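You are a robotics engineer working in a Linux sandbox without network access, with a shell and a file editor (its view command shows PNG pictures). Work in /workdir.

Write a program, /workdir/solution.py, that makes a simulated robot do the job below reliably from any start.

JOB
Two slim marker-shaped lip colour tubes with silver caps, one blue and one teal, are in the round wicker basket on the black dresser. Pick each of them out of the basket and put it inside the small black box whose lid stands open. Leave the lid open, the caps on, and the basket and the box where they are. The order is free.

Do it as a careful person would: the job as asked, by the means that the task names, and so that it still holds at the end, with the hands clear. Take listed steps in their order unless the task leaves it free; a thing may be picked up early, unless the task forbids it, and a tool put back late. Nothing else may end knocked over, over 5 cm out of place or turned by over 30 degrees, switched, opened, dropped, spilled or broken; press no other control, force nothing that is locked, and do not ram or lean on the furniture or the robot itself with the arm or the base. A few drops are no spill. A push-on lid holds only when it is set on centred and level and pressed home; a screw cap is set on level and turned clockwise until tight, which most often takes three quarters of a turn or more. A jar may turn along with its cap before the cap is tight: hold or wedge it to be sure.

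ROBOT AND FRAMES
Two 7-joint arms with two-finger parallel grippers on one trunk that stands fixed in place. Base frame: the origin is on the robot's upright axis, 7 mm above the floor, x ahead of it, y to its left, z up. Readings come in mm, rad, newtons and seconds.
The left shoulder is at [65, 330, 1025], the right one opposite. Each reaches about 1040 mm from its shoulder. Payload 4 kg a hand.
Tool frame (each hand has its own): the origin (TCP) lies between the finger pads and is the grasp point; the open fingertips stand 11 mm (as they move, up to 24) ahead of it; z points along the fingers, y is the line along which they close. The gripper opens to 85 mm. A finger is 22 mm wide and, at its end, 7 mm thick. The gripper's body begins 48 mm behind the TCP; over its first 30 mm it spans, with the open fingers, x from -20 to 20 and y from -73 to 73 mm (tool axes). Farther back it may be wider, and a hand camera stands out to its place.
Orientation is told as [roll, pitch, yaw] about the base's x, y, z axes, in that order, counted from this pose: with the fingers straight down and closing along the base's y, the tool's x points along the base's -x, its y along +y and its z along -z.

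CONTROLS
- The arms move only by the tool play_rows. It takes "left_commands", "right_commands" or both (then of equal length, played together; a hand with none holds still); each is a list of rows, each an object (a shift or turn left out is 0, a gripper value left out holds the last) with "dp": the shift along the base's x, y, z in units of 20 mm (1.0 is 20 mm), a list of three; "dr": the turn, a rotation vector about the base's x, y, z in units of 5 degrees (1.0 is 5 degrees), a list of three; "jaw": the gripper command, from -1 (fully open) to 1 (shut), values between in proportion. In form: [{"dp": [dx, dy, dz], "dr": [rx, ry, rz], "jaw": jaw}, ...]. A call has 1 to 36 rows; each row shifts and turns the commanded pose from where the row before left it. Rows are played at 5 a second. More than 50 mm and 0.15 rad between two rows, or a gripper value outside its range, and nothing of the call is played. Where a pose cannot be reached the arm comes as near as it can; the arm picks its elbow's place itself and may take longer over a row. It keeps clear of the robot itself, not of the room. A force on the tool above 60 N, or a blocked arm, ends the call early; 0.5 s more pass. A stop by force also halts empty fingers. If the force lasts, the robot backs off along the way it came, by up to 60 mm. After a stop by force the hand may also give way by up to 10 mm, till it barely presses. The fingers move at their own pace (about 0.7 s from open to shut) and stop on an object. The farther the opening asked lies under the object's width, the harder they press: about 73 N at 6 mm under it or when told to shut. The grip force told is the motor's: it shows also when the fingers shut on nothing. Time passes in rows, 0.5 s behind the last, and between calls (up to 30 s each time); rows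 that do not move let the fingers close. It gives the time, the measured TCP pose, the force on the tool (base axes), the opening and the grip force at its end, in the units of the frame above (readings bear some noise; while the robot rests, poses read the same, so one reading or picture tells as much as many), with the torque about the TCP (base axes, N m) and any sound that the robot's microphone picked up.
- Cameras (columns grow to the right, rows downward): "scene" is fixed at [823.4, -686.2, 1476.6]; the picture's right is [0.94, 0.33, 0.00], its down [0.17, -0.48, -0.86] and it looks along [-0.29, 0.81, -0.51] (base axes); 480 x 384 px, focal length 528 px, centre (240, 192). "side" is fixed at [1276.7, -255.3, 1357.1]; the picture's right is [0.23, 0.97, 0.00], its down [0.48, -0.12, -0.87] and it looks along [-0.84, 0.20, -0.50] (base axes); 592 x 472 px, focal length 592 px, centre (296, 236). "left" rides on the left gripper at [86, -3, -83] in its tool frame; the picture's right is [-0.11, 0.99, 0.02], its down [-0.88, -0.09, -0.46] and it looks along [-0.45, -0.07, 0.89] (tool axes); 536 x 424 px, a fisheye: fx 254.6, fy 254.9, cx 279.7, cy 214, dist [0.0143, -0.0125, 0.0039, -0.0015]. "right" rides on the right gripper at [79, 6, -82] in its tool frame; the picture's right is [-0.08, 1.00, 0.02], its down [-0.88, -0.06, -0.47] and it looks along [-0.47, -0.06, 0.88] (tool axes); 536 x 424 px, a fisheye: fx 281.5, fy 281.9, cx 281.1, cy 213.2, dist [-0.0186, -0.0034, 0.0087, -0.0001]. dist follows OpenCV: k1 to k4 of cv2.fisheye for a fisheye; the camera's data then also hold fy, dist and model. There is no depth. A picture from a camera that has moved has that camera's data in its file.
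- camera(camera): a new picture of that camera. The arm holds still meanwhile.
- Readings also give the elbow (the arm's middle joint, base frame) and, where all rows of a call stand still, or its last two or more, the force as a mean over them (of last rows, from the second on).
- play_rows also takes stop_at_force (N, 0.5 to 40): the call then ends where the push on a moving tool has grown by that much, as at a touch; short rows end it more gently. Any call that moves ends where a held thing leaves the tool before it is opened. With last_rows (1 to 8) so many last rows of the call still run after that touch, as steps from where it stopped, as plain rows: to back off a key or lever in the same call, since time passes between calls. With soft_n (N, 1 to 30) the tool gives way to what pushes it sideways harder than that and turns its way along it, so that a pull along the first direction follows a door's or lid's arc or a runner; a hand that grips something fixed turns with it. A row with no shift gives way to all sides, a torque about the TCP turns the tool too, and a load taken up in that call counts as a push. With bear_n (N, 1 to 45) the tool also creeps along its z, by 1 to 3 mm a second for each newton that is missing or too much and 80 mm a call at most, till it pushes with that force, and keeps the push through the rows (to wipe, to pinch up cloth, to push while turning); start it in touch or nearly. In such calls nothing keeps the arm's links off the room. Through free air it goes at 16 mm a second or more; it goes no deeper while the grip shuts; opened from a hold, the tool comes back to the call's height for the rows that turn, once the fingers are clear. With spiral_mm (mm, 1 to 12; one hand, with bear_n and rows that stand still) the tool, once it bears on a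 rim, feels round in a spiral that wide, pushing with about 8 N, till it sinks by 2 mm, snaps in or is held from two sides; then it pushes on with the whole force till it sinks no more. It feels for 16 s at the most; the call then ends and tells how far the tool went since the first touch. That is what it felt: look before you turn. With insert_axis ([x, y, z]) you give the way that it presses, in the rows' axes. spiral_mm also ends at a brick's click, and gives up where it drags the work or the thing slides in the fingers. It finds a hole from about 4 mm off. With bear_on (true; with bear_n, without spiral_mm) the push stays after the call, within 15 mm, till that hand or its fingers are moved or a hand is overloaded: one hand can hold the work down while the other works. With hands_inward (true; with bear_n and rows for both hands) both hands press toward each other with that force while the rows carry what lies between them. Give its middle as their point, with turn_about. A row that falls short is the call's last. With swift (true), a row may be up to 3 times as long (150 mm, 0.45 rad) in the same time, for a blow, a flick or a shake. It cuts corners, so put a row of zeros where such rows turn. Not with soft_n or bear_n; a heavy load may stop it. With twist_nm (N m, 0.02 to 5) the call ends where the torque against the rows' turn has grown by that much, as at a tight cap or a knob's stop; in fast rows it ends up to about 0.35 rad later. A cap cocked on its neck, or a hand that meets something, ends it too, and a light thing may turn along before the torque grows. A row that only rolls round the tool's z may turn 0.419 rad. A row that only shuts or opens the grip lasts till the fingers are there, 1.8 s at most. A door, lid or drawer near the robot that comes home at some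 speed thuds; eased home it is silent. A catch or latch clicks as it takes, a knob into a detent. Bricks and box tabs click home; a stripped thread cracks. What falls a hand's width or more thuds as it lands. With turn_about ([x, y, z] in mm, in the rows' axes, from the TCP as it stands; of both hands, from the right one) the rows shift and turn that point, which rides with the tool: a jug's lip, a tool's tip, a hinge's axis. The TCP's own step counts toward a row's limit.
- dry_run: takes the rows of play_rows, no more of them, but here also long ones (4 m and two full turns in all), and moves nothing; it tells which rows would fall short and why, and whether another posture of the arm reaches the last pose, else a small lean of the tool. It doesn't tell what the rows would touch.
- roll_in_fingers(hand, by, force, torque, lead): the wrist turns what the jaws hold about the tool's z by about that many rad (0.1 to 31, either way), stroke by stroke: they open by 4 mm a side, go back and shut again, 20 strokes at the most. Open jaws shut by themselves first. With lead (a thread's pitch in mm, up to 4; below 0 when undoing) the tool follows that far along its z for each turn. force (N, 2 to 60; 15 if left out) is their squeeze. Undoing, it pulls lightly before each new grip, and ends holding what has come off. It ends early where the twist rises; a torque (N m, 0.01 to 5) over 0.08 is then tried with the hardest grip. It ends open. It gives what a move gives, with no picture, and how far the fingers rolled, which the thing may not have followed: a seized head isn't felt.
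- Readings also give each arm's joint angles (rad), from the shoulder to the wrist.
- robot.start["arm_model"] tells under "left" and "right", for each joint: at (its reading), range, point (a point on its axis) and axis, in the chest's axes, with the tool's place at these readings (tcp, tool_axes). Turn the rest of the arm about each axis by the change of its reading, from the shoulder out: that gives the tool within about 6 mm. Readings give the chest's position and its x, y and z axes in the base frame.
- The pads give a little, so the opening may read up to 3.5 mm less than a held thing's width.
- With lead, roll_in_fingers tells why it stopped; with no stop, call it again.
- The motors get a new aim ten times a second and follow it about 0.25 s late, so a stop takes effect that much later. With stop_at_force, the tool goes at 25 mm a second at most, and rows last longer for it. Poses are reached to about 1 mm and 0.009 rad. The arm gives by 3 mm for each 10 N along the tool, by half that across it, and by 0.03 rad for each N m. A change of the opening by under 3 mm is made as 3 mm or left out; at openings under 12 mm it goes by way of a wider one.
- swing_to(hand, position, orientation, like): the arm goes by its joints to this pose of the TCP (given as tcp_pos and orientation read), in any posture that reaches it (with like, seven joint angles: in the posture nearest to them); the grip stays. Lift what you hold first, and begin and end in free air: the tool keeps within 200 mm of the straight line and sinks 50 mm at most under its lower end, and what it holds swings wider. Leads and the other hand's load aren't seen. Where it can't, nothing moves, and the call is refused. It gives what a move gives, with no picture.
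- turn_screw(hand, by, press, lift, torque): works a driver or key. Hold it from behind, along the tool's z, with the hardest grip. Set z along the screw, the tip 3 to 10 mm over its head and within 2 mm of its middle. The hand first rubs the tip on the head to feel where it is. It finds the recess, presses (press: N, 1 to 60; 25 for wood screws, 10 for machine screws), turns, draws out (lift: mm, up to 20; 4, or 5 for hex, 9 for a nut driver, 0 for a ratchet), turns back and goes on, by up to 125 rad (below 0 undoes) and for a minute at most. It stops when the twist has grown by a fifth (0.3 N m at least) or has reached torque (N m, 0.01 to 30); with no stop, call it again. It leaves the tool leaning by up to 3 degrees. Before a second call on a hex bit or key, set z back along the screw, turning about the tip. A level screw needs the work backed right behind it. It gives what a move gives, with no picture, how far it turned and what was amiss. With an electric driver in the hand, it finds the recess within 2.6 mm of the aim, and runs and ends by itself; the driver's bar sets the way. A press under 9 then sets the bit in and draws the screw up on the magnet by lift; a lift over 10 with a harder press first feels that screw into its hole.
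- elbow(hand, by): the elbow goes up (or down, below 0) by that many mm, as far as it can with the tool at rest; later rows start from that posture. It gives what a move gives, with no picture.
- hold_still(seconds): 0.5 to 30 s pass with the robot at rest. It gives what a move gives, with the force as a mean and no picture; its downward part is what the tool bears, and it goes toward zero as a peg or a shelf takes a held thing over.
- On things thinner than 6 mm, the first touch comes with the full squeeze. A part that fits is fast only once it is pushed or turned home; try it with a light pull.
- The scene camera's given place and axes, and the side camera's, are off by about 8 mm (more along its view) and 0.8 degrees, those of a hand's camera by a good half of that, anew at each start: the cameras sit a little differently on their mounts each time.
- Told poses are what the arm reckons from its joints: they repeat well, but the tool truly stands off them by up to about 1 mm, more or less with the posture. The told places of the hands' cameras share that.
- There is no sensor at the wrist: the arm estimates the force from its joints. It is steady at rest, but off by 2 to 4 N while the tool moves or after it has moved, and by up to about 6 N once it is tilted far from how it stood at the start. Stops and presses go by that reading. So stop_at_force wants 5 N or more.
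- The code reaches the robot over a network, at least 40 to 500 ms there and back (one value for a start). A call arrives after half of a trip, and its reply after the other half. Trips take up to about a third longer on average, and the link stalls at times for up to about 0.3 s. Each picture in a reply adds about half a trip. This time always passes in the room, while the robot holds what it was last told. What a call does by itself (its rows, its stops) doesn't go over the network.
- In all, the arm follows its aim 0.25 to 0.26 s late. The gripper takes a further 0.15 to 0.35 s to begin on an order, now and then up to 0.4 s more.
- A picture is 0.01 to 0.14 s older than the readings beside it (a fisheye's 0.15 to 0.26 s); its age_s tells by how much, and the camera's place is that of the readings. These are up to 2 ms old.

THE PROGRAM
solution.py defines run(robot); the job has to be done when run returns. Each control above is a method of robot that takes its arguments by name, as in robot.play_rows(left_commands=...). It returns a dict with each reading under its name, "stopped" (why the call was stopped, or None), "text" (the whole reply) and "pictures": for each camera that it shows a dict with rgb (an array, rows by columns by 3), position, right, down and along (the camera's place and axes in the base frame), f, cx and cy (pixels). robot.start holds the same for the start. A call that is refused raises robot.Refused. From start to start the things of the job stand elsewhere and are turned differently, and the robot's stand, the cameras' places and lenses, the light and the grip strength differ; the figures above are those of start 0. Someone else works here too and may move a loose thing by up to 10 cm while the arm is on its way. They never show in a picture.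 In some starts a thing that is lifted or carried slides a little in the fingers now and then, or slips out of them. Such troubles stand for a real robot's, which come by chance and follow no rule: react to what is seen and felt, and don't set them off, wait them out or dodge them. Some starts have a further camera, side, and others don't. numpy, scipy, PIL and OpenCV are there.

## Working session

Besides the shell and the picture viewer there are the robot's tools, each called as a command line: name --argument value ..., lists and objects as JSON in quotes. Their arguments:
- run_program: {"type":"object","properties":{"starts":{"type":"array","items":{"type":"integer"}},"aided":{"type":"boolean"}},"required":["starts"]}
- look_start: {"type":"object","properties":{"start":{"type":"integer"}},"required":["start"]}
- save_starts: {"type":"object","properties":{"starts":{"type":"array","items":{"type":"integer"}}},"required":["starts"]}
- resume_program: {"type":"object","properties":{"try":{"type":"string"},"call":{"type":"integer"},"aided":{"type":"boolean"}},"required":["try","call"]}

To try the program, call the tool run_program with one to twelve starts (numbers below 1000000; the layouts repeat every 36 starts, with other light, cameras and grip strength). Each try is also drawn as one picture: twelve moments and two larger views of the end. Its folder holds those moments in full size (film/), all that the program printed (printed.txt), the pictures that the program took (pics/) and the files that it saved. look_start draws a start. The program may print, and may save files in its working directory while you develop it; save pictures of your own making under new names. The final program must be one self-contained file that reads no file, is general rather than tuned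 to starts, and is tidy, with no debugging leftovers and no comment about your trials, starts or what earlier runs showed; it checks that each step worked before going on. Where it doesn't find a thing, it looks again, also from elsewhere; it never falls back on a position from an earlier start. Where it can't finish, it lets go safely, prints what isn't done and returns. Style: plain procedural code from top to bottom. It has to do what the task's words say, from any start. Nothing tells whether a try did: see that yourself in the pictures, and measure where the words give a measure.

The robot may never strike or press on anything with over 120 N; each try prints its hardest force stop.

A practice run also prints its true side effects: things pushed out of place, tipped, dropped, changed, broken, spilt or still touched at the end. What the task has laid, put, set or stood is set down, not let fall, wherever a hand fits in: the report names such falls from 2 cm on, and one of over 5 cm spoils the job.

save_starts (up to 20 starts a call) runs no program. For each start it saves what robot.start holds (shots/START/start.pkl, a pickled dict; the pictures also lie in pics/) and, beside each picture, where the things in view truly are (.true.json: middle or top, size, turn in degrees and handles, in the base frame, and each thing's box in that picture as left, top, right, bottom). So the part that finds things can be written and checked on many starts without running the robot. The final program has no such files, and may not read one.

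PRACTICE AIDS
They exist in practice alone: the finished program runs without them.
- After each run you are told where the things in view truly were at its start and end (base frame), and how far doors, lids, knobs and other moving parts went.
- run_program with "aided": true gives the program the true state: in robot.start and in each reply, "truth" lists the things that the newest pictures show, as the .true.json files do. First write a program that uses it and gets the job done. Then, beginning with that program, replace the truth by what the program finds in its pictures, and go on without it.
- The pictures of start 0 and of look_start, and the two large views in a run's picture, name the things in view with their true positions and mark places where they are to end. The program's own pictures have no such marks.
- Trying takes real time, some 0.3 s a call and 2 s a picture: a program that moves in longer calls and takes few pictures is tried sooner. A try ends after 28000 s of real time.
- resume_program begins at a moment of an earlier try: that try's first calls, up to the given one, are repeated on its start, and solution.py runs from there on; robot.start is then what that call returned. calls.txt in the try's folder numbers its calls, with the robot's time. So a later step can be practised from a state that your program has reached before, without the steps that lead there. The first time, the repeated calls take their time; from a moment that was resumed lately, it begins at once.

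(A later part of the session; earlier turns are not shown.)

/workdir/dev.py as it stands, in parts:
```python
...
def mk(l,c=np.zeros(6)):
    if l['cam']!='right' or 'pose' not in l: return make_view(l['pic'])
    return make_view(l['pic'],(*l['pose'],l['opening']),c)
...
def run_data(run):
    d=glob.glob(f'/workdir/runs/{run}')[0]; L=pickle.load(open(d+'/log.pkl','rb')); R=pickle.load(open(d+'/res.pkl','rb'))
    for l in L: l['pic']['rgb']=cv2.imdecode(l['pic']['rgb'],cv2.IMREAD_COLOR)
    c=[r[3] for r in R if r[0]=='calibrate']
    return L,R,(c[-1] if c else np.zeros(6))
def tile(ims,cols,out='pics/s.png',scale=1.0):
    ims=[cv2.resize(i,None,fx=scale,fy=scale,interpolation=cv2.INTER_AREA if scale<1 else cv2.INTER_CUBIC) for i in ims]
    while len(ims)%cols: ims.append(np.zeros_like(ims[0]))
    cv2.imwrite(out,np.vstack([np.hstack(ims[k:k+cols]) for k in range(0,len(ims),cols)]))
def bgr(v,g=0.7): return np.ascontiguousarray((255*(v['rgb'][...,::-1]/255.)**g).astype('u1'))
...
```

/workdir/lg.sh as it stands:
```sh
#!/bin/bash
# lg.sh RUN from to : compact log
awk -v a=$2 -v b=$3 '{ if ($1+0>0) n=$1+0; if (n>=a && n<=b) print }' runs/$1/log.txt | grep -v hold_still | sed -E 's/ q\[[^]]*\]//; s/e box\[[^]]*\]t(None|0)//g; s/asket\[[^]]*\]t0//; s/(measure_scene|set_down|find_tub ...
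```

```bash
cd /workdir && grep -n "PIC#1[0-6] \|PIC#[4-9] " runs/007_start104/log.txt | sed -E 's/.*(PIC#[0-9]+).*(e box\[[^]]*\]tNone).*/\1 \2/' | cut -c1-60 | tr '\n' ';'; echo; ./lg.sh 007_start104 31 46; echo; grep -A3 -B1 REFUSED runs/007_start100/log.txt | cut -c1-330 | head -12; grep -c REFUSED runs/007_start100/log.txt;  ./lg.sh 007_start97 39 44; cat > t13.py <<'E'
from dev import *
ims=[]
L,R,c=run_data('007_start104'); ims+=[bgr(mk(L[k],c)) for k in (13,14,15)]
L,R,c=run_data('007_start97'); ims+=[bgr(mk(L[k],c)) for k in (16,17,18)]
L,R,c=run_data('007_start105'); ims+=[bgr(mk(L[k],c)) for k in (19,20,21)]
tile(ims,3)
E
python3 t13.py
```

```text
PIC#4 e box[861 19 879]tNone;PIC#5 e box[861 19 879]tNone;PIC#6 e box[861 19 879]tNone;PIC#7 e box[861 19 879]tNone;PIC#8 e box[861 19 879]tNone;PIC#9 e box[862 23 879]tNone;PIC#10 e box[862 23 879]tNone;PIC#11 e box[862 23 879]tNone;PIC#12 e box[862 23 879]tNone;PIC#13 e box[862 23 879]tNone;PIC#14 e box[862 23 879]tNone;PIC#15 e box[862 23 879]tNone;PIC#16 e box[862 23 879]tNone;
31 PIC#10 photograph gloss[713 159 916]t0 gloss[755 131 916]t0 
 = calibrate [5.0 -1.73 -4.7 -0.01 0.14 0.33] (1.4s)
 = fit_box {pose=[860.8 15.7 876.8 154.3] lid=98.5 score=0.70 lids=[1.19 0.42] red=0.44} (0.8s)
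 = fit_basket [731.4 141.4 876.8] (0.0s)
 = fit_tube blue {foot=[713.8 157.8 877.7] axis=[0.00 0.00 1.00] score=1.80} (1.7s)
 = fit_tube teal {foot=[754.8 129.6 878.9] axis=[0.00 0.00 1.00] score=2.05} (1.2s)
 = best_place [9.5 27 [857.4 39.8 980.6] <az-18 t57>] (0.6s)
 = plan_grasp blue [{foot=[-76.2 0.00 65.8] axis=[0.84 0.00 -0.54] slant=57.0 cost=1.56} [707.0 146.0 977.5] <az60 t57>] (0.8s)
32 86s swing_to pick/travel [684.1 105.8 1071.7]<az60 t57> o85.1 g0.1 F[0.30 -0.70 1.00] 
34 88s pick/set_opening [684.0 105.8 1071.8]<az60 t57> o39.7 g0.0 F[0.40 -0.50 1.00] 
35 90s pick/move/glide [683.9 106.3 1007.3]<az60 t57> o40.0 g0.1 F[0.00 -0.40 1.10] 
36 PIC#11 pick gloss[713 159 916]t0 gloss[755 131 916]t0 
 = follow_tube blue [-0.56 0.49 0.07] (0.0s)
37 94s pick/move/glide [706.0 146.6 976.9]<az60 t57> o39.7 g0.0 F[-0.80 -0.50 2.10] 
38 PIC#12 pick gloss[713 159 916]t0 gloss[755 131 916]t0 
 = follow_tube blue [0.03 0.19 0.06] (0.1s)
39 96s pick/set_opening [705.9 146.5 977.0]<az60 t57> o18.2 g36.1 F[-0.50 -1.20 2.60] 
40 PIC#13 pick gloss[713 159 916]t1 gloss[755 131 916]t0 
 = best_place [6.9 0 [857.9 39.6 980.2] <az-18 t57>] (0.1s)
41 98s carry_to/move/glide [706.6 146.4 1099.2]<az60 t57> o18.2 g36.0 F[-1.80 1.10 0.60] 
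42 PIC#14 photograph gloss[713 159 1036]t0 gloss[755 131 916]t0 
43 102s remeasure_box/carry_to/move/glide [783.8 109.0 1098.4]<az18 t40> o18.2 g35.3 F[-1.40 -0.90 0.30] 
44 PIC#15 remeasure_box gloss[777 110 1034]t17 gloss[755 131 916]t0 
 = fit_box {pose=[861.3 20.4 876.8 145.2] lid=104.5 score=0.99 lids=[1.40 0.49] red=0.43} (0.1s)
 = remeasure_box True (9.3s)
 = best_place [10.0 0 [861.3 42.6 980.2] <az-18 t57>] (0.1s)
45 103s carry_to/move/glide [783.8 109.0 1098.5]<az18 t40> o18.2 g35.1 F[-1.50 -0.90 0.40] 
46 PIC#16 photograph gloss[777 110 1034]t17 gloss[755 131 916]t0 

25 PIC#8 right measure_scene/look_at/photograph gloss[619 135 904]t0 e box[817 -51 867]tNone gloss[658 105 904]t0 e box[817 -51 891]t0 asket[638 120 911]t0
REFUSED swing_to measure_scene/view_basket/look_at/travel it found no way there; nothing moved
26 64s play_rows view_basket/look_at/travel/move/glide [629.0 -20.3 1075.0]<az85 t55> o85.3 g0.0 F[-0.10 0.70 1.50] q[-0.38 0.89 -1.07 1.24 -0.15 0.92 1.27] 
27 PIC#9 right measure_scene/view_basket/look_at/photograph gloss[619 135 904]t0 e box[817 -51 867]tNone gloss[658 105 904]t0 asket[638 120 911]t0 e box[817 -51 891]t0
28 74s swing_to measure_scene/view_basket/look_at/travel [515.3 84.4 1074.7]<az16 t55> o85.3 g0.0 F[-1.60 -1.40 -1.30] q[1.01 0.34 -0.01 1.79 1.28 0.62 -1.70] 
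1
39 PIC#13 pick gloss[676 171 911]t0 gloss[707 132 911]t0 
 = best_place [2.62 0 [892.0 -107.0 973.1] <az-8 t36>] (0.1s)
40 103s carry_to/move/glide [702.5 124.5 1089.9]<az75 t37> o14.1 g0.1 F[1.50 0.60 -1.60] stopped in row 7 (hand): the held thing left the tool; the commanded pose is now the
41 105s rise/set_opening [702.4 124.4 1089.9]<az75 t37> o85.2 g0.0 F[0.40 -0.50 -1.80] 
42 111s swing_to travel [780.6 -85.6 1076.7]<az-9 t42> o85.2 g0.0 F[-1.70 -0.30 -3.1] 
44 PIC#14 photograph gloss[675 172 911]t0 gloss[703 133 884]t90 
```

View /workdir/pics/s.png

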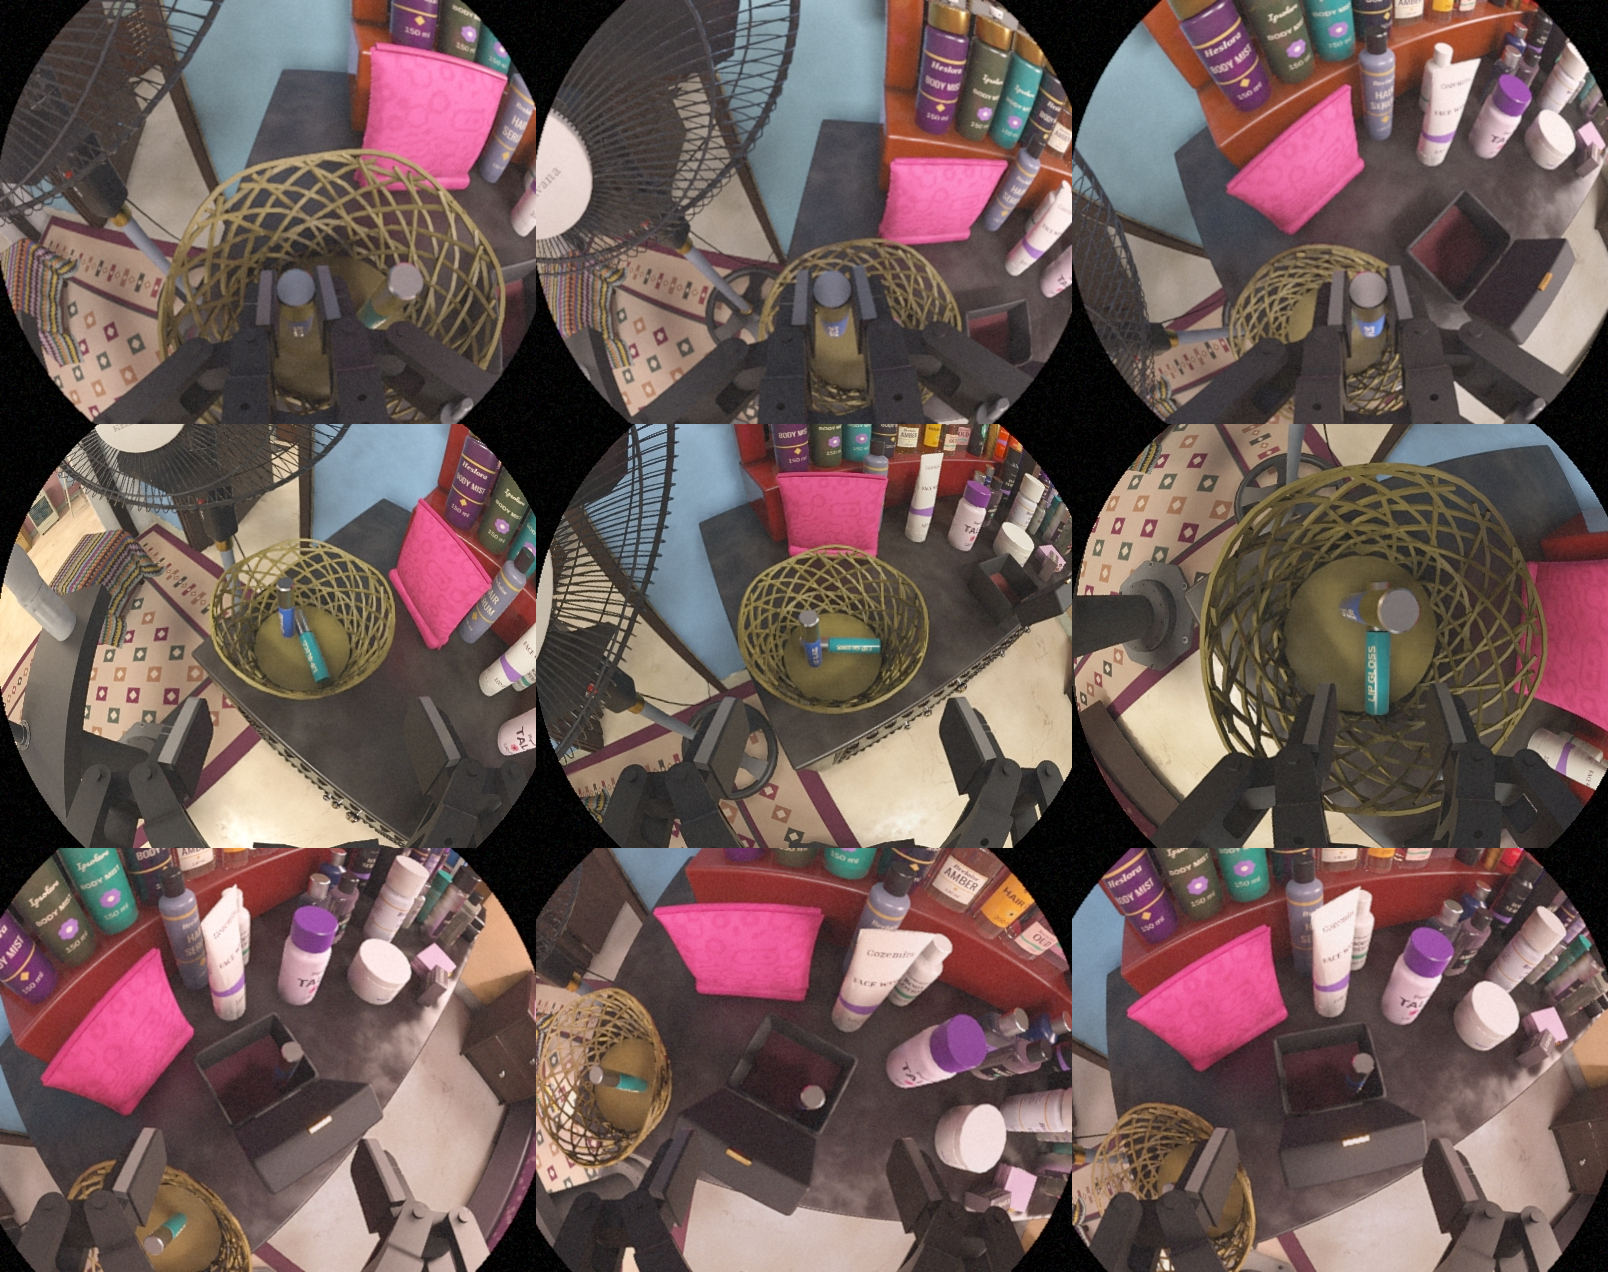

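```bash
cd /workdir && ls && wc -l src/*.py && cat src/a_geometry.py src/b_pictures.py
```

```text
cal005.pkl
clear.py
clear2.py
collect.py
dev.py
exp1.py
hooks.py
kin.py
lg.sh
make.py
mont.py
pics
rep.py
runs
sheet.py
shots
solution.py
src
start0
summ.py
t1.py
t10.py
t11.py
t12.py
t13.py
t2.py
t3.py
t4.py
t5.py
t6.py
t7.py
t8.py
t9.py
vis.py
  112 src/a_geometry.py
   99 src/b_pictures.py
   55 src/c_calibration.py
   55 src/c_survey.py
  100 src/d_box.py
   93 src/e_tubes.py
  177 src/f_plan.py
   99 src/g_motion.py
  281 src/h_job.py
 1071 total
"""Moves the two lip colour tubes from the wicker basket into the open black box.

The right arm does the work. Each tube is taken near its top with a slanted hand and is
stood upright on the floor of the box. Lengths are in mm and angles in degrees.
"""
import itertools
from types import SimpleNamespace

import cv2
import numpy as np
from scipy import ndimage
from scipy.spatial.transform import Rotation

# The robot
SHOULDER = np.array([60.0, -330.0, 1025.0])
UPPER_ARM, FOREARM, HAND_LENGTH = 420.8, 314.3, 309.6
REACH = 728.0
FINGERS_DOWN = np.diag([-1.0, 1.0, -1.0])
CAMERA_IN_TOOL = np.array([79.0, 0.0, -82.0])
UP = np.array([0.0, 0.0, 1.0])

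# The things; heights count from the dresser's top
DRESSER_NOMINAL = 870.0
TUBE_RADIUS, TUBE_LENGTH, BODY_LENGTH = 9.0, 98.0, 64.0
BOX_X, BOX_Y, BOX_HEIGHT, BOX_WALL, BOX_FLOOR = 52.5, 44.0, 55.0, 4.0, 4.0
LID_LENGTH, LID_DEPTH = 90.0, 33.0
BASKET_FOOT, BASKET_RIM, BASKET_HEIGHT, BASKET_FLOOR = 57.0, 91.0, 95.0, 5.0
COLOURS = ("blue", "teal")

# The way of working
SURVEY_POSITION = np.array([400.0, -400.0, 1200.0])
VIEW_HEIGHT, STAND_OFF = 205.0, 55.0
APPROACH_OPENING, GRIP_OPENING, RELEASE_OPENING = 40.0, 15.0, 29.0


class Trouble(Exception):
    """A step could not be done."""


# ---------------------------------------------------------------- geometry

def unit(v):
    return v / np.maximum(np.linalg.norm(v, axis=-1, keepdims=True), 1e-9)


def heading(azimuth):
    a = np.radians(azimuth)
    return np.stack([np.cos(a), np.sin(a), np.zeros_like(a)], -1)


def turn(axis, angle):
    """Rotation matrices about the given axes by the given angles."""
    vectors = np.asarray(axis) * np.radians(angle)[..., None]
    return Rotation.from_rotvec(vectors.reshape(-1, 3)).as_matrix().reshape(vectors.shape + (3,))


def azimuth_of(point):
    """The direction in which a point lies from the shoulder."""
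    return np.degrees(np.arctan2(point[1] - SHOULDER[1], point[0] - SHOULDER[0]))


def slanted(azimuth, tilt):
    """Tool axes with the fingers leaning from straight down toward an azimuth, camera on top."""
    return turn(UP, azimuth + 180.0) @ turn((0, 1, 0), tilt) @ FINGERS_DOWN


def stretch(position, axes):
    """The distance from shoulder to wrist for a tool pose."""
    return np.linalg.norm(position - HAND_LENGTH * axes[..., 2] - SHOULDER, axis=-1)


def grid(*ranges):
    return np.stack(np.meshgrid(*ranges, indexing="ij"), -1).reshape(-1, len(ranges)).astype(float)


def block_points(x, y, z, step=9.0):
    """Points on the faces of a block."""
    sides = [np.linspace(a, b, int(np.ceil((b - a) / step)) + 1) for a, b in (x, y, z)]
    points = grid(*sides)
    return points[((points == points.min(0)) | (points == points.max(0))).any(1)]


def hand_parts(opening):
    """The gripper as convex clouds of points in the tool frame; the two pads come first."""
    half = opening / 2
    tip = 24 - 13 * (opening / 85) ** 2
    pad = block_points((-11, 11), (half, half + 7), (tip - 36, tip), 7.5)
    pad[:, 1] += (pad[:, 1] - half) * np.clip((tip - pad[:, 2]) / 20, 0, 1)
    knuckle = block_points((-19, 19), (half, half + 13), (-60, tip - 38), 13)
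    link = np.array([[x, y, z] for x in (-14, 0, 14) for y, z in
                     np.linspace((half + 30, tip - 44), (59 + opening / 5, -68), 6)]
                    + [[x, half, tip - 38] for x in (-14, 14)])
    wrist = np.array([40 * heading(a) + z * UP for a in range(0, 360, 20) for z in range(-100, -260, -25)])
    fingers = [part * (1, side, 1) for part in (pad, knuckle, link) for side in (1, -1)]
    return fingers + [block_points((-20, 20), (-42, 42), (-100, -48), 21),
                      block_points((-52, -30), (-15, 15), (-119, -82), 11),
                      block_points((65, 98), (-15, 15), (-111, -80), 17),
                      block_points((40, 80), (-48, 48), (-163, -142), 24), wrist]


def climb(score, start, spread, rounds=14, count=120):
    """Maximises a function of rows of parameters by sampling in a shrinking cloud."""
    rng = np.random.default_rng(0)
    best, spread = np.array(start, float), np.array(spread, float)
    for _ in range(rounds):
        trials = np.vstack([best, best + spread * rng.standard_normal((count, len(best)))])
        top = trials[np.argsort(-score(trials))[:count // 12]]
        best = max((top[0], top.mean(0)), key=lambda x: score(x[None])[0])
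        spread = 0.45 * spread + 0.55 * np.sqrt(((top - best) ** 2).mean(0))
    return best, score(best[None])[0]


# ---------------------------------------------------------------- pictures

def ramp(x, low, high):
    return np.clip((x - low) / (high - low), 0, 1)


def project(view, points):
    d = ((np.asarray(points) - view["origin"]) @ view["axes"]).astype(np.float32)
    x, y, z = d[..., 0], d[..., 1], d[..., 2]
    if view["dist"] is None:
        scale = 1 / np.maximum(z, 1e-3)
    else:
        r = np.hypot(x, y) + 1e-6
        angle = np.arctan2(r, z)
        scale = angle * lens_factor(view, angle) / r
    return np.stack([x * scale, y * scale], -1) * view["focal"] + view["centre"]


def lens_factor(view, angle):
    a, k = np.minimum(angle, 1.4) ** 2, view["dist"]
    return 1 + a * (k[0] + a * (k[1] + a * (k[2] + a * k[3])))


def camera_rays(view, pixels):
    """Directions of a hand camera's pixels, in the camera's own axes."""
    xy = (pixels - view["centre"]) / view["focal"]
    radius = np.linalg.norm(xy, axis=-1, keepdims=True) + 1e-9
    angle = radius
    for _ in range(6):
        angle = radius / lens_factor(view, angle)
    return np.concatenate([xy / radius * np.sin(angle), np.cos(angle)], -1)


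def sample(view, layer, points):
    """A layer's values where the points appear; NaN where the picture doesn't show them."""
    pixels = project(view, points).astype(np.float32)
    flat = pixels.reshape(-1, 2)
    flat = np.pad(flat, ((0, -len(flat) % 1000), (0, 0))).reshape(-1, 1000, 2)
    values = cv2.remap(view[layer], flat, None, cv2.INTER_LINEAR, borderValue=np.nan)
    return values.ravel()[:pixels.size // 2].reshape(pixels.shape[:-1])


def seen_mean(values, axis=0, least=1):
    """The mean over what was seen, counting at least so many values."""
    values = np.asarray(values)
    return np.nansum(values, axis) / np.maximum(np.isfinite(values).sum(axis), least)


def mount(view, correction):
    """Sets a hand camera's place from its told place and a correction in its own axes."""
    view["origin"] = view["told_origin"] + view["told_axes"] @ correction[:3]
    view["axes"] = view["told_axes"] @ Rotation.from_rotvec(np.radians(correction[3:])).as_matrix()


def make_view(picture, hand=None, correction=np.zeros(6)):
    """Turns a picture into layers of brightness and of the colours that the job's things have."""
    rgb = picture["rgb"]
    view = {"rgb": rgb, "hand": hand, "dist": picture.get("dist"),
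            "told_origin": np.array(picture["position"], float),
            "told_axes": np.array([picture["right"], picture["down"], picture["along"]], float).T,
            "focal": np.array([picture["f"], picture.get("fy", picture["f"])], np.float32),
            "centre": np.array([picture["cx"], picture["cy"]], np.float32)}
    mount(view, correction)
    image = rgb.astype(np.float32)
    blurred = cv2.GaussianBlur(image, (0, 0), 0.9)
    light = np.log(cv2.GaussianBlur(image.mean(2), (0, 0), 0.7) + 10)
    grey = blurred.mean(2)
    cast = np.median(blurred[(grey > 22) & (grey < 80)] / grey[(grey > 22) & (grey < 80), None], axis=0)
    red, green, blue = np.moveaxis(np.log(blurred / cast + 10), 2, 0)
    a, b = green - red, blue - green
    layers = {
        "light": light,
        "warmth": red - blue,
        "blue": ramp(b, 0.15, 0.33) * ramp(a, -0.15, 0.05),
        "teal": ramp(a, 0.12, 0.35) * ramp(-b, -0.17, -0.07),
        "lining": ramp(-a, 0.1, 0.4) * ramp(b, -0.2, -0.08) * ramp(-b, -0.42, -0.28),
        "gold": ramp(-b, 0.12, 0.35) * ramp(a, -0.55, -0.35),
        "black": ramp(-light, -4.9, -4.4) * ramp(-np.hypot(a, b), -0.3, -0.15),
    }
    hidden = np.zeros(grey.shape, np.uint8)
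    if hand is not None:
        position, axes, opening = hand
        for part in hand_parts(opening)[:7]:
            outline = cv2.convexHull(project(view, position + part @ axes.T).astype(np.int32))
            cv2.fillConvexPoly(hidden, outline, 1)
        hidden |= ndimage.binary_opening(grey < 6, iterations=5, border_value=1)
        hidden = cv2.dilate(hidden, np.ones((7, 7), np.uint8))
    for name, layer in layers.items():
        view[name] = np.where(hidden, np.nan, layer).astype(np.float32)
    return view


def from_above(view, layer, centre, height, half, step):
    """A square map of a layer on a level plane; rows run along x and columns along y."""
    side = np.arange(-half, half + step / 2, step)
    points = grid(centre[0] + side, centre[1] + side, [height])
    return sample(view, layer, points).reshape(len(side), len(side))
```

```bash
cd /workdir && cat src/c_calibration.py src/c_survey.py src/d_box.py src/e_tubes.py
```

```text
# ---------------------------------------------------------------- the hand camera's true seat

def features(view):
    grey = cv2.cvtColor(view["rgb"], cv2.COLOR_RGB2GRAY)
    grey = (255 * (grey / 255.0) ** 0.7).astype(np.uint8)
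    sift = cv2.SIFT_create(contrastThreshold=0.015, enable_precise_upscale=True)
    points, marks = sift.detectAndCompute(grey, np.isfinite(view["light"]).astype(np.uint8))
    return camera_rays(view, cv2.KeyPoint_convert(points)), np.sqrt(marks / marks.sum(1, keepdims=True))


def matched_rays(views):
    """For each pair of views, the rays in which both see the same features."""
    found = [features(view) for view in views]
    pairs = []
    for i, j in itertools.combinations(range(len(views)), 2):
        (rays_i, marks_i), (rays_j, marks_j) = found[i], found[j]
        base = views[i]["origin"] - views[j]["origin"]
        if np.linalg.norm(base) < 25:
            continue
        planes = unit(np.cross(base, rays_i @ views[i]["axes"].T))
        unlike = 2 - 2 * marks_i @ marks_j.T
        unlike[np.abs(planes @ views[j]["axes"] @ rays_j.T) > 0.06] = 9
        partner = unlike.argmin(1)
        best, second = np.partition(unlike, 1, axis=1)[:, :2].T
        sure = (best < 0.2) & (best < 0.6 * second) & (unlike.argmin(0)[partner] == np.arange(len(partner)))
        pairs.append((views[i], views[j], rays_i[sure], rays_j[partner[sure]]))
    return pairs


def calibrate(views):
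    """Finds the correction of the camera's seat that makes the views agree, and applies it."""
    pairs = matched_rays(views)
    spread = np.r_[[4.0] * 3, [0.4] * 3, np.tile([0.5] * 3 + [0.1] * 3, len(views))]

    def misfit(x):
        shared, *own = (x * spread).reshape(-1, 6)
        for view, extra in zip(views, own):
            mount(view, shared + extra)
        errors = []
        for one, other, a, b in pairs:
            a, b, base = a @ one["axes"].T, b @ other["axes"].T, unit(one["origin"] - other["origin"])
            normal_a, normal_b = np.cross(base, a), np.cross(base, b)
            errors.append((normal_a * b).sum(1) / np.sqrt((normal_a ** 2 + normal_b ** 2).sum(1)))
        return views[0]["focal"][0] * np.concatenate(errors)

    x = np.zeros(len(spread))
    for tolerance in (4, 2, 1, 0.6, 0.5, 0.4, 0.4, 0.4):
        errors = misfit(x)
        slopes = np.array([misfit(x + 0.01 * e) - errors for e in np.eye(len(x))]) / 0.01
        weighted = slopes / (2 * (tolerance ** 2 + errors ** 2))
        x -= np.linalg.solve(weighted @ slopes.T + np.eye(len(x)), weighted @ errors + x)
    misfit(x)
    return (x * spread)[:6]


# ---------------------------------------------------------------- the basket, and rough places

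def ring(radius, height, count=16):
    return radius * heading(np.arange(count) * 360.0 / count) + height * UP


def mean_at(views, layer, centres, points, least=1):
    values = [sample(view, layer, centres[:, None] + points) for view in views]
    return seen_mean(values, (0, 2), least * len(points))


def best_places(score, count):
    """The best places for a score on the dresser, anywhere within the arm's reach."""
    places = grid(np.arange(330, 1020, 12), np.arange(-900, 450, 12), [DRESSER_NOMINAL])
    distance = np.linalg.norm((places - SHOULDER)[:, :2], axis=1)
    places = places[(distance > 380) & (distance < 960)]
    values = score(places)
    found = []
    for _ in range(count):
        found.append(places[values.argmax()])
        values[np.linalg.norm(places - found[-1], axis=1) < 130] = -np.inf
    return found


def rough_basket_score(views, centres):
    """High for a golden bowl with something blue and something teal in it."""
    bowl = np.vstack([ring(30, 5, 6), ring(62, 30, 12), ring(78, 65), ring(88, 90)])
    around = np.vstack([ring(125, 20), ring(135, 90)])
    middle = np.vstack([ring(r, h, n) for r, n in ((14, 6), (32, 12)) for h in (25, 50)])
    wicker = mean_at(views, "gold", centres, bowl, 2) - mean_at(views, "gold", centres, around, 2)
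    tubes = [ramp(mean_at(views, c, centres, middle, 2), 0, 0.04) for c in COLOURS]
    return wicker * (1 + sum(tubes))


def rough_box_score(views, centres):
    """High for a small red patch in black surroundings."""
    floor = grid([-24, 0, 24], [-24, 0, 24], [BOX_FLOOR])
    walls = np.vstack([ring(48, BOX_HEIGHT), ring(68, 25)])
    red = mean_at(views, "lining", centres, floor, 2) - mean_at(views, "lining", centres, ring(80, 10), 2)
    return red * mean_at(views, "black", centres, walls, 1) ** 2


def fit_basket(views, near, level):
    """The middle of the basket's foot, or None if no basket is near that place."""
    def score(centres):
        edge = mean_at(views, "gold", centres, ring(BASKET_RIM - 2, BASKET_HEIGHT - 2, 40))
        edge -= mean_at(views, "gold", centres, ring(BASKET_RIM + 9, BASKET_HEIGHT + 2, 40))
        return edge + 0.5 * mean_at(views, "gold", centres, ring(BASKET_FOOT - 12, BASKET_FLOOR))

    side = np.arange(-150, 151, 5)
    starts = grid(near[0] + side, near[1] + side, [level])
    centre, value = climb(score, starts[score(starts).argmax()], (3, 3, 0), 8, 48)
    return centre if value > 0.55 else None


# ---------------------------------------------------------------- the box

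def box_frame(pose):
    """Origins and axes for rows of (x, y, z, yaw); the hinge is on the side of the y axis."""
    return pose[..., :3], turn(UP, pose[..., 3])


def in_box_frame(pose, points):
    origin, axes = box_frame(pose)
    return origin[:, None] + points @ np.swapaxes(axes, 1, 2)


def lid_points(angles, points):
    """Box coordinates of points given across, along and behind the lid's inner face."""
    a = np.radians(np.asarray(angles))[..., None]
    across, along, behind = points.T
    return np.stack(np.broadcast_arrays(across, BOX_Y - along * np.cos(a) + behind * np.sin(a),
                                        BOX_HEIGHT + along * np.sin(a) + behind * np.cos(a)), -1)


def ridge(middle, left, right):
    """How much a line stands out brighter than both of its sides, from about -1 to 1."""
    return np.tanh((2 * middle - np.maximum(left, right) - (left + right) / 2) / 0.25)


def rim_score(views, poses):
    x, y = BOX_X - BOX_WALL / 2, BOX_Y - BOX_WALL / 2
    lines = [[(x, t * y), (-x, t * y), (t * x, y), (t * x, -y)] for t in np.linspace(-0.9, 0.9, 15)]
    middle = np.c_[np.reshape(lines, (-1, 2)), np.full(60, BOX_HEIGHT)]
    across = np.tile([[3.5, 0, 0], [3.5, 0, 0], [0, 3.5, 0], [0, 3.5, 0]], (15, 1))
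    points = [in_box_frame(poses, p) for p in (middle, middle - across, middle + across)]
    values = [ridge(*[sample(view, "light", p) for p in points]) for view in views]
    return seen_mean(np.concatenate(values, 1), 1, 45 * len(views))


def lining_score(views, poses):
    """High where the floor is red and the rim is not."""
    floor = grid(np.linspace(-40, 40, 6), np.linspace(-32, 32, 5), [BOX_FLOOR])
    rim = block_points((-BOX_X, BOX_X), (-BOX_Y, BOX_Y), (BOX_HEIGHT, BOX_HEIGHT), 200)
    rim = np.vstack([rim, rim * (0, 1, 1), rim * (1, 0, 1), rim * (0.5, 1, 1), rim * (1, 0.5, 1)])
    floor, rim = [seen_mean([sample(v, "lining", in_box_frame(poses, p)) for v in views], (0, 2))
                  for p in (floor, rim)]
    return floor - rim


def rim_candidates(views, centre, heights, half, step=1.5):
    """Poses at which a rectangle of bright ridges lies over a red floor."""
    n = lambda length: int(round(length / step))
    shifted = lambda m, d, axis: np.roll(m, d, axis) + np.roll(m, -d, axis)
    found = []
    for z in heights:
        rims = [from_above(v, "light", centre, z + BOX_HEIGHT, half, step) for v in views]
        floor = seen_mean([from_above(v, "lining", centre, z + BOX_FLOOR, half, step) for v in views])
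        size, middle = floor.shape[::-1], (floor.shape[0] - 1) / 2
        for yaw in np.arange(0, 90, 3.0):
            warp = cv2.getRotationMatrix2D((middle, middle), -yaw, 1)
            turned = [cv2.warpAffine(m, warp, size, borderValue=np.nan) for m in rims]
            lines = [seen_mean([ridge(m, np.roll(m, n(4), k), np.roll(m, -n(4), k)) for m in turned])
                     for k in (0, 1)]
            lines = [cv2.blur(lines[0], (n(78), 1)), cv2.blur(lines[1], (1, n(78)))]
            red = cv2.blur(cv2.warpAffine(floor.astype(np.float32), warp, size), (n(80), n(80)))
            for quarter, sides in enumerate([(BOX_X, BOX_Y), (BOX_Y, BOX_X)]):
                score = sum(shifted(lines[k], n(sides[k] - BOX_WALL / 2), k) for k in (0, 1)) / 4
                score = score * ramp(red, 0.05, 0.3) + 0.2 * red
                i, j = np.unravel_index(score.argmax(), score.shape)
                offset = turn(UP, yaw) @ [(i - middle) * step, (j - middle) * step, 0]
                found.append((score[i, j], centre[0] + offset[0], centre[1] + offset[1], z, yaw + 90 * quarter))
    return np.array(sorted(found, reverse=True))[:, 1:]


def lid_score(views, pose, angles):
    """High where the gold latch and the black lid are seen at these angles of the lid."""
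    origin, axes = box_frame(pose)

    def mean(layer, points):
        return seen_mean([sample(v, layer, origin + lid_points(angles, points) @ axes.T) for v in views], (0, 2))

    latch = grid(np.linspace(-7, 7, 5), [LID_LENGTH + 0.5], [3])
    beside = grid([-24, -17, 17, 24], [LID_LENGTH + 0.5], [3])
    slab = grid(np.linspace(-45, 45, 5), [40, 60, 80], [8, 25])
    return mean("gold", latch) - mean("gold", beside) + 0.5 * mean("black", slab)


def fit_box(views, centre, heights, half):
    """The box's pose and lid angle, or None if the views don't show the box there."""
    spread_z = 2.5 if len(heights) > 1 else 0.0
    score = lambda poses: rim_score(views, poses) + 0.2 * lining_score(views, poses)
    fits = [climb(score, start, (1.5, 1.5, spread_z, 1.5), 10, 60)
            for start in rim_candidates(views, centre, heights, half)[:4]]
    pose, value = max(fits, key=lambda fit: fit[1])
    if value < 0.45:
        return None
    angles = np.arange(85, 135, 0.5)
    sides = [pose, pose + (0, 0, 0, 180)]
    lids = np.array([ndimage.uniform_filter1d(lid_score(views, side, angles), 5) for side in sides])
    side, k = np.unravel_index(lids.argmax(), lids.shape)
    return {"pose": sides[side], "lid": angles[k], "score": value, "lids": lids.max(1),
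            "red": lining_score(views, pose[None])[0]}


# ---------------------------------------------------------------- the tubes

def contrast(view, inside, outside):
    """The strength, from 0 to 1, of the edges between pairs of points."""
    light, warmth = [sample(view, k, inside) - sample(view, k, outside) for k in ("light", "warmth")]
    return np.tanh(np.hypot(light, warmth) / 0.5)


def cap_score(view, tops, axes):
    """High where the round outline of a cap's top is seen."""
    first = unit(np.cross(axes, (0.3, 0.9, 0.1)))
    second = np.cross(axes, first)
    circle = heading(np.arange(0, 360, 15.0))
    spokes = circle[:, :1] * first[:, None] + circle[:, 1:2] * second[:, None]
    blur = np.linalg.norm(tops - view["origin"], axis=-1)[:, None, None] * 1.6 / view["focal"][0]
    ring = lambda radius: tops[:, None] + radius * spokes
    edge = contrast(view, ring(TUBE_RADIUS - blur), ring(TUBE_RADIUS + blur))
    face = contrast(view, ring(TUBE_RADIUS - 1.5 * blur - 1), ring(2.0))
    return seen_mean(edge - 0.5 * face, 1, 12)


def tube_evidence(views, colour, feet, axes):
    """For rows of tube poses: how well the body's colour, its outline and the cap's top are seen."""
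    body, outline, caps, weights = [], [], [], []
    for view in views:
        sight = unit(view["origin"] - feet - 32 * axes)
        side = np.cross(axes, sight)
        slant = np.linalg.norm(side, axis=-1)
        side = unit(side)
        front = np.cross(side, axes)

        def surface(along, across):
            s, u = grid(along, across).T[..., None]
            bulge = np.sqrt(np.maximum(TUBE_RADIUS ** 2 - u ** 2, 0))
            return feet[:, None] + s * axes[:, None] + u * side[:, None] + bulge * front[:, None]

        along = np.linspace(5, BODY_LENGTH - 5, 7)
        within = sample(view, colour, surface(along, (-6, -3, 0, 3, 6)))
        beside = sample(view, colour, surface(along, (-13, 13)))
        beyond = sample(view, colour, surface((-7, BODY_LENGTH + 7), (-4, 0, 4)))
        body.append(seen_mean(within, 1) - 0.5 * seen_mean(beside, 1) - 0.4 * seen_mean(beyond, 1))
        outline.append(seen_mean(contrast(view, surface(along, (-7.2, 7.2)), surface(along, (-10.8, 10.8))), 1))
        weights.append(ramp(slant, 0.1, 0.5) * np.isfinite(within).mean(1))
        caps.append(cap_score(view, feet + TUBE_LENGTH * axes, axes) * ramp((sight * axes).sum(1), 0.1, 0.5))
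    total = np.maximum(np.sum(weights, 0), 0.4 * len(views))
    return (np.sum(np.multiply(body, weights), 0) / total,
            np.sum(np.multiply(outline, weights), 0) / total, np.mean(caps, 0))


def tube_score(views, colour, feet, axes, level):
    body, outline, cap = tube_evidence(views, colour, feet, axes)
    lowest = feet[:, 2] + np.minimum(TUBE_LENGTH * axes[:, 2], 0) - TUBE_RADIUS * np.hypot(axes[:, 0], axes[:, 1])
    afloat = ramp(np.abs(lowest - level - 3), 4, 16)
    return body + 0.5 * outline + 0.8 * cap - 0.3 * afloat


def body_points(views, colour, centre, half, level):
    """Places, best first and apart from each other, where all views show the tube's colour."""
    side = np.arange(-half, half + 1, 5.0)
    points = grid(centre[0] + side, centre[1] + side, level + np.arange(10, 66, 5))
    values = np.array([sample(view, colour, points) for view in views])
    votes = seen_mean(np.sqrt(values), 0, 2).reshape(len(side), len(side), -1) ** 2
    votes = (ndimage.gaussian_filter(votes, 1.0) - ndimage.uniform_filter(votes, (11, 11, 1))).ravel()
    found = []
    while len(found) < 3 and votes.max() > 0.08:
        found.append(points[votes.argmax()])
        votes[np.linalg.norm(points - found[-1], axis=1) < 50] = 0
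    return found


def fit_tube(views, colour, centre, half, level):
    """The foot and the axis (toward the cap) of a tube in any resting pose, or None."""
    leans = grid(np.arange(0, 360, 15), np.arange(0, 91, 7.5))
    directions = -slanted(leans[:, 0] + 180, leans[:, 1])[:, :, 2]
    free = lambda x: tube_score(views, colour, x[:, :3] - 49 * unit(x[:, 3:]), unit(x[:, 3:]), level)
    standing = lambda x: tube_score(views, colour, x, np.tile(UP, (len(x), 1)), level) + 0.1
    fits = []
    for point in body_points(views, colour, centre, half, level):
        starts = np.vstack([np.c_[point + (49 - s) * directions, directions] for s in range(8, 60, 6)])
        values = free(starts)
        for _ in range(4):
            start = starts[values.argmax()]
            values[starts[:, 3:] @ start[3:] > 0.96] = -np.inf
            best, value = climb(free, start, (3, 3, 3, 0.07, 0.07, 0.07), 12, 100)
            if unit(best[3:])[2] < np.cos(np.radians(9)):
                fits.append((value, best[:3] - 49 * unit(best[3:]), unit(best[3:])))
        starts = np.r_[point[:2], level + BASKET_FLOOR] + grid(range(-14, 15, 2), range(-14, 15, 2), (-4, 0))
        foot, value = climb(standing, starts[standing(starts).argmax()], (1.5, 1.5, 2), 10, 60)
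        fits.append((value, foot, UP))
    value, foot, axis = max(fits, key=lambda fit: fit[0], default=(0, None, None))
    return {"foot": foot, "axis": axis, "score": value} if value > 0.8 else None
```

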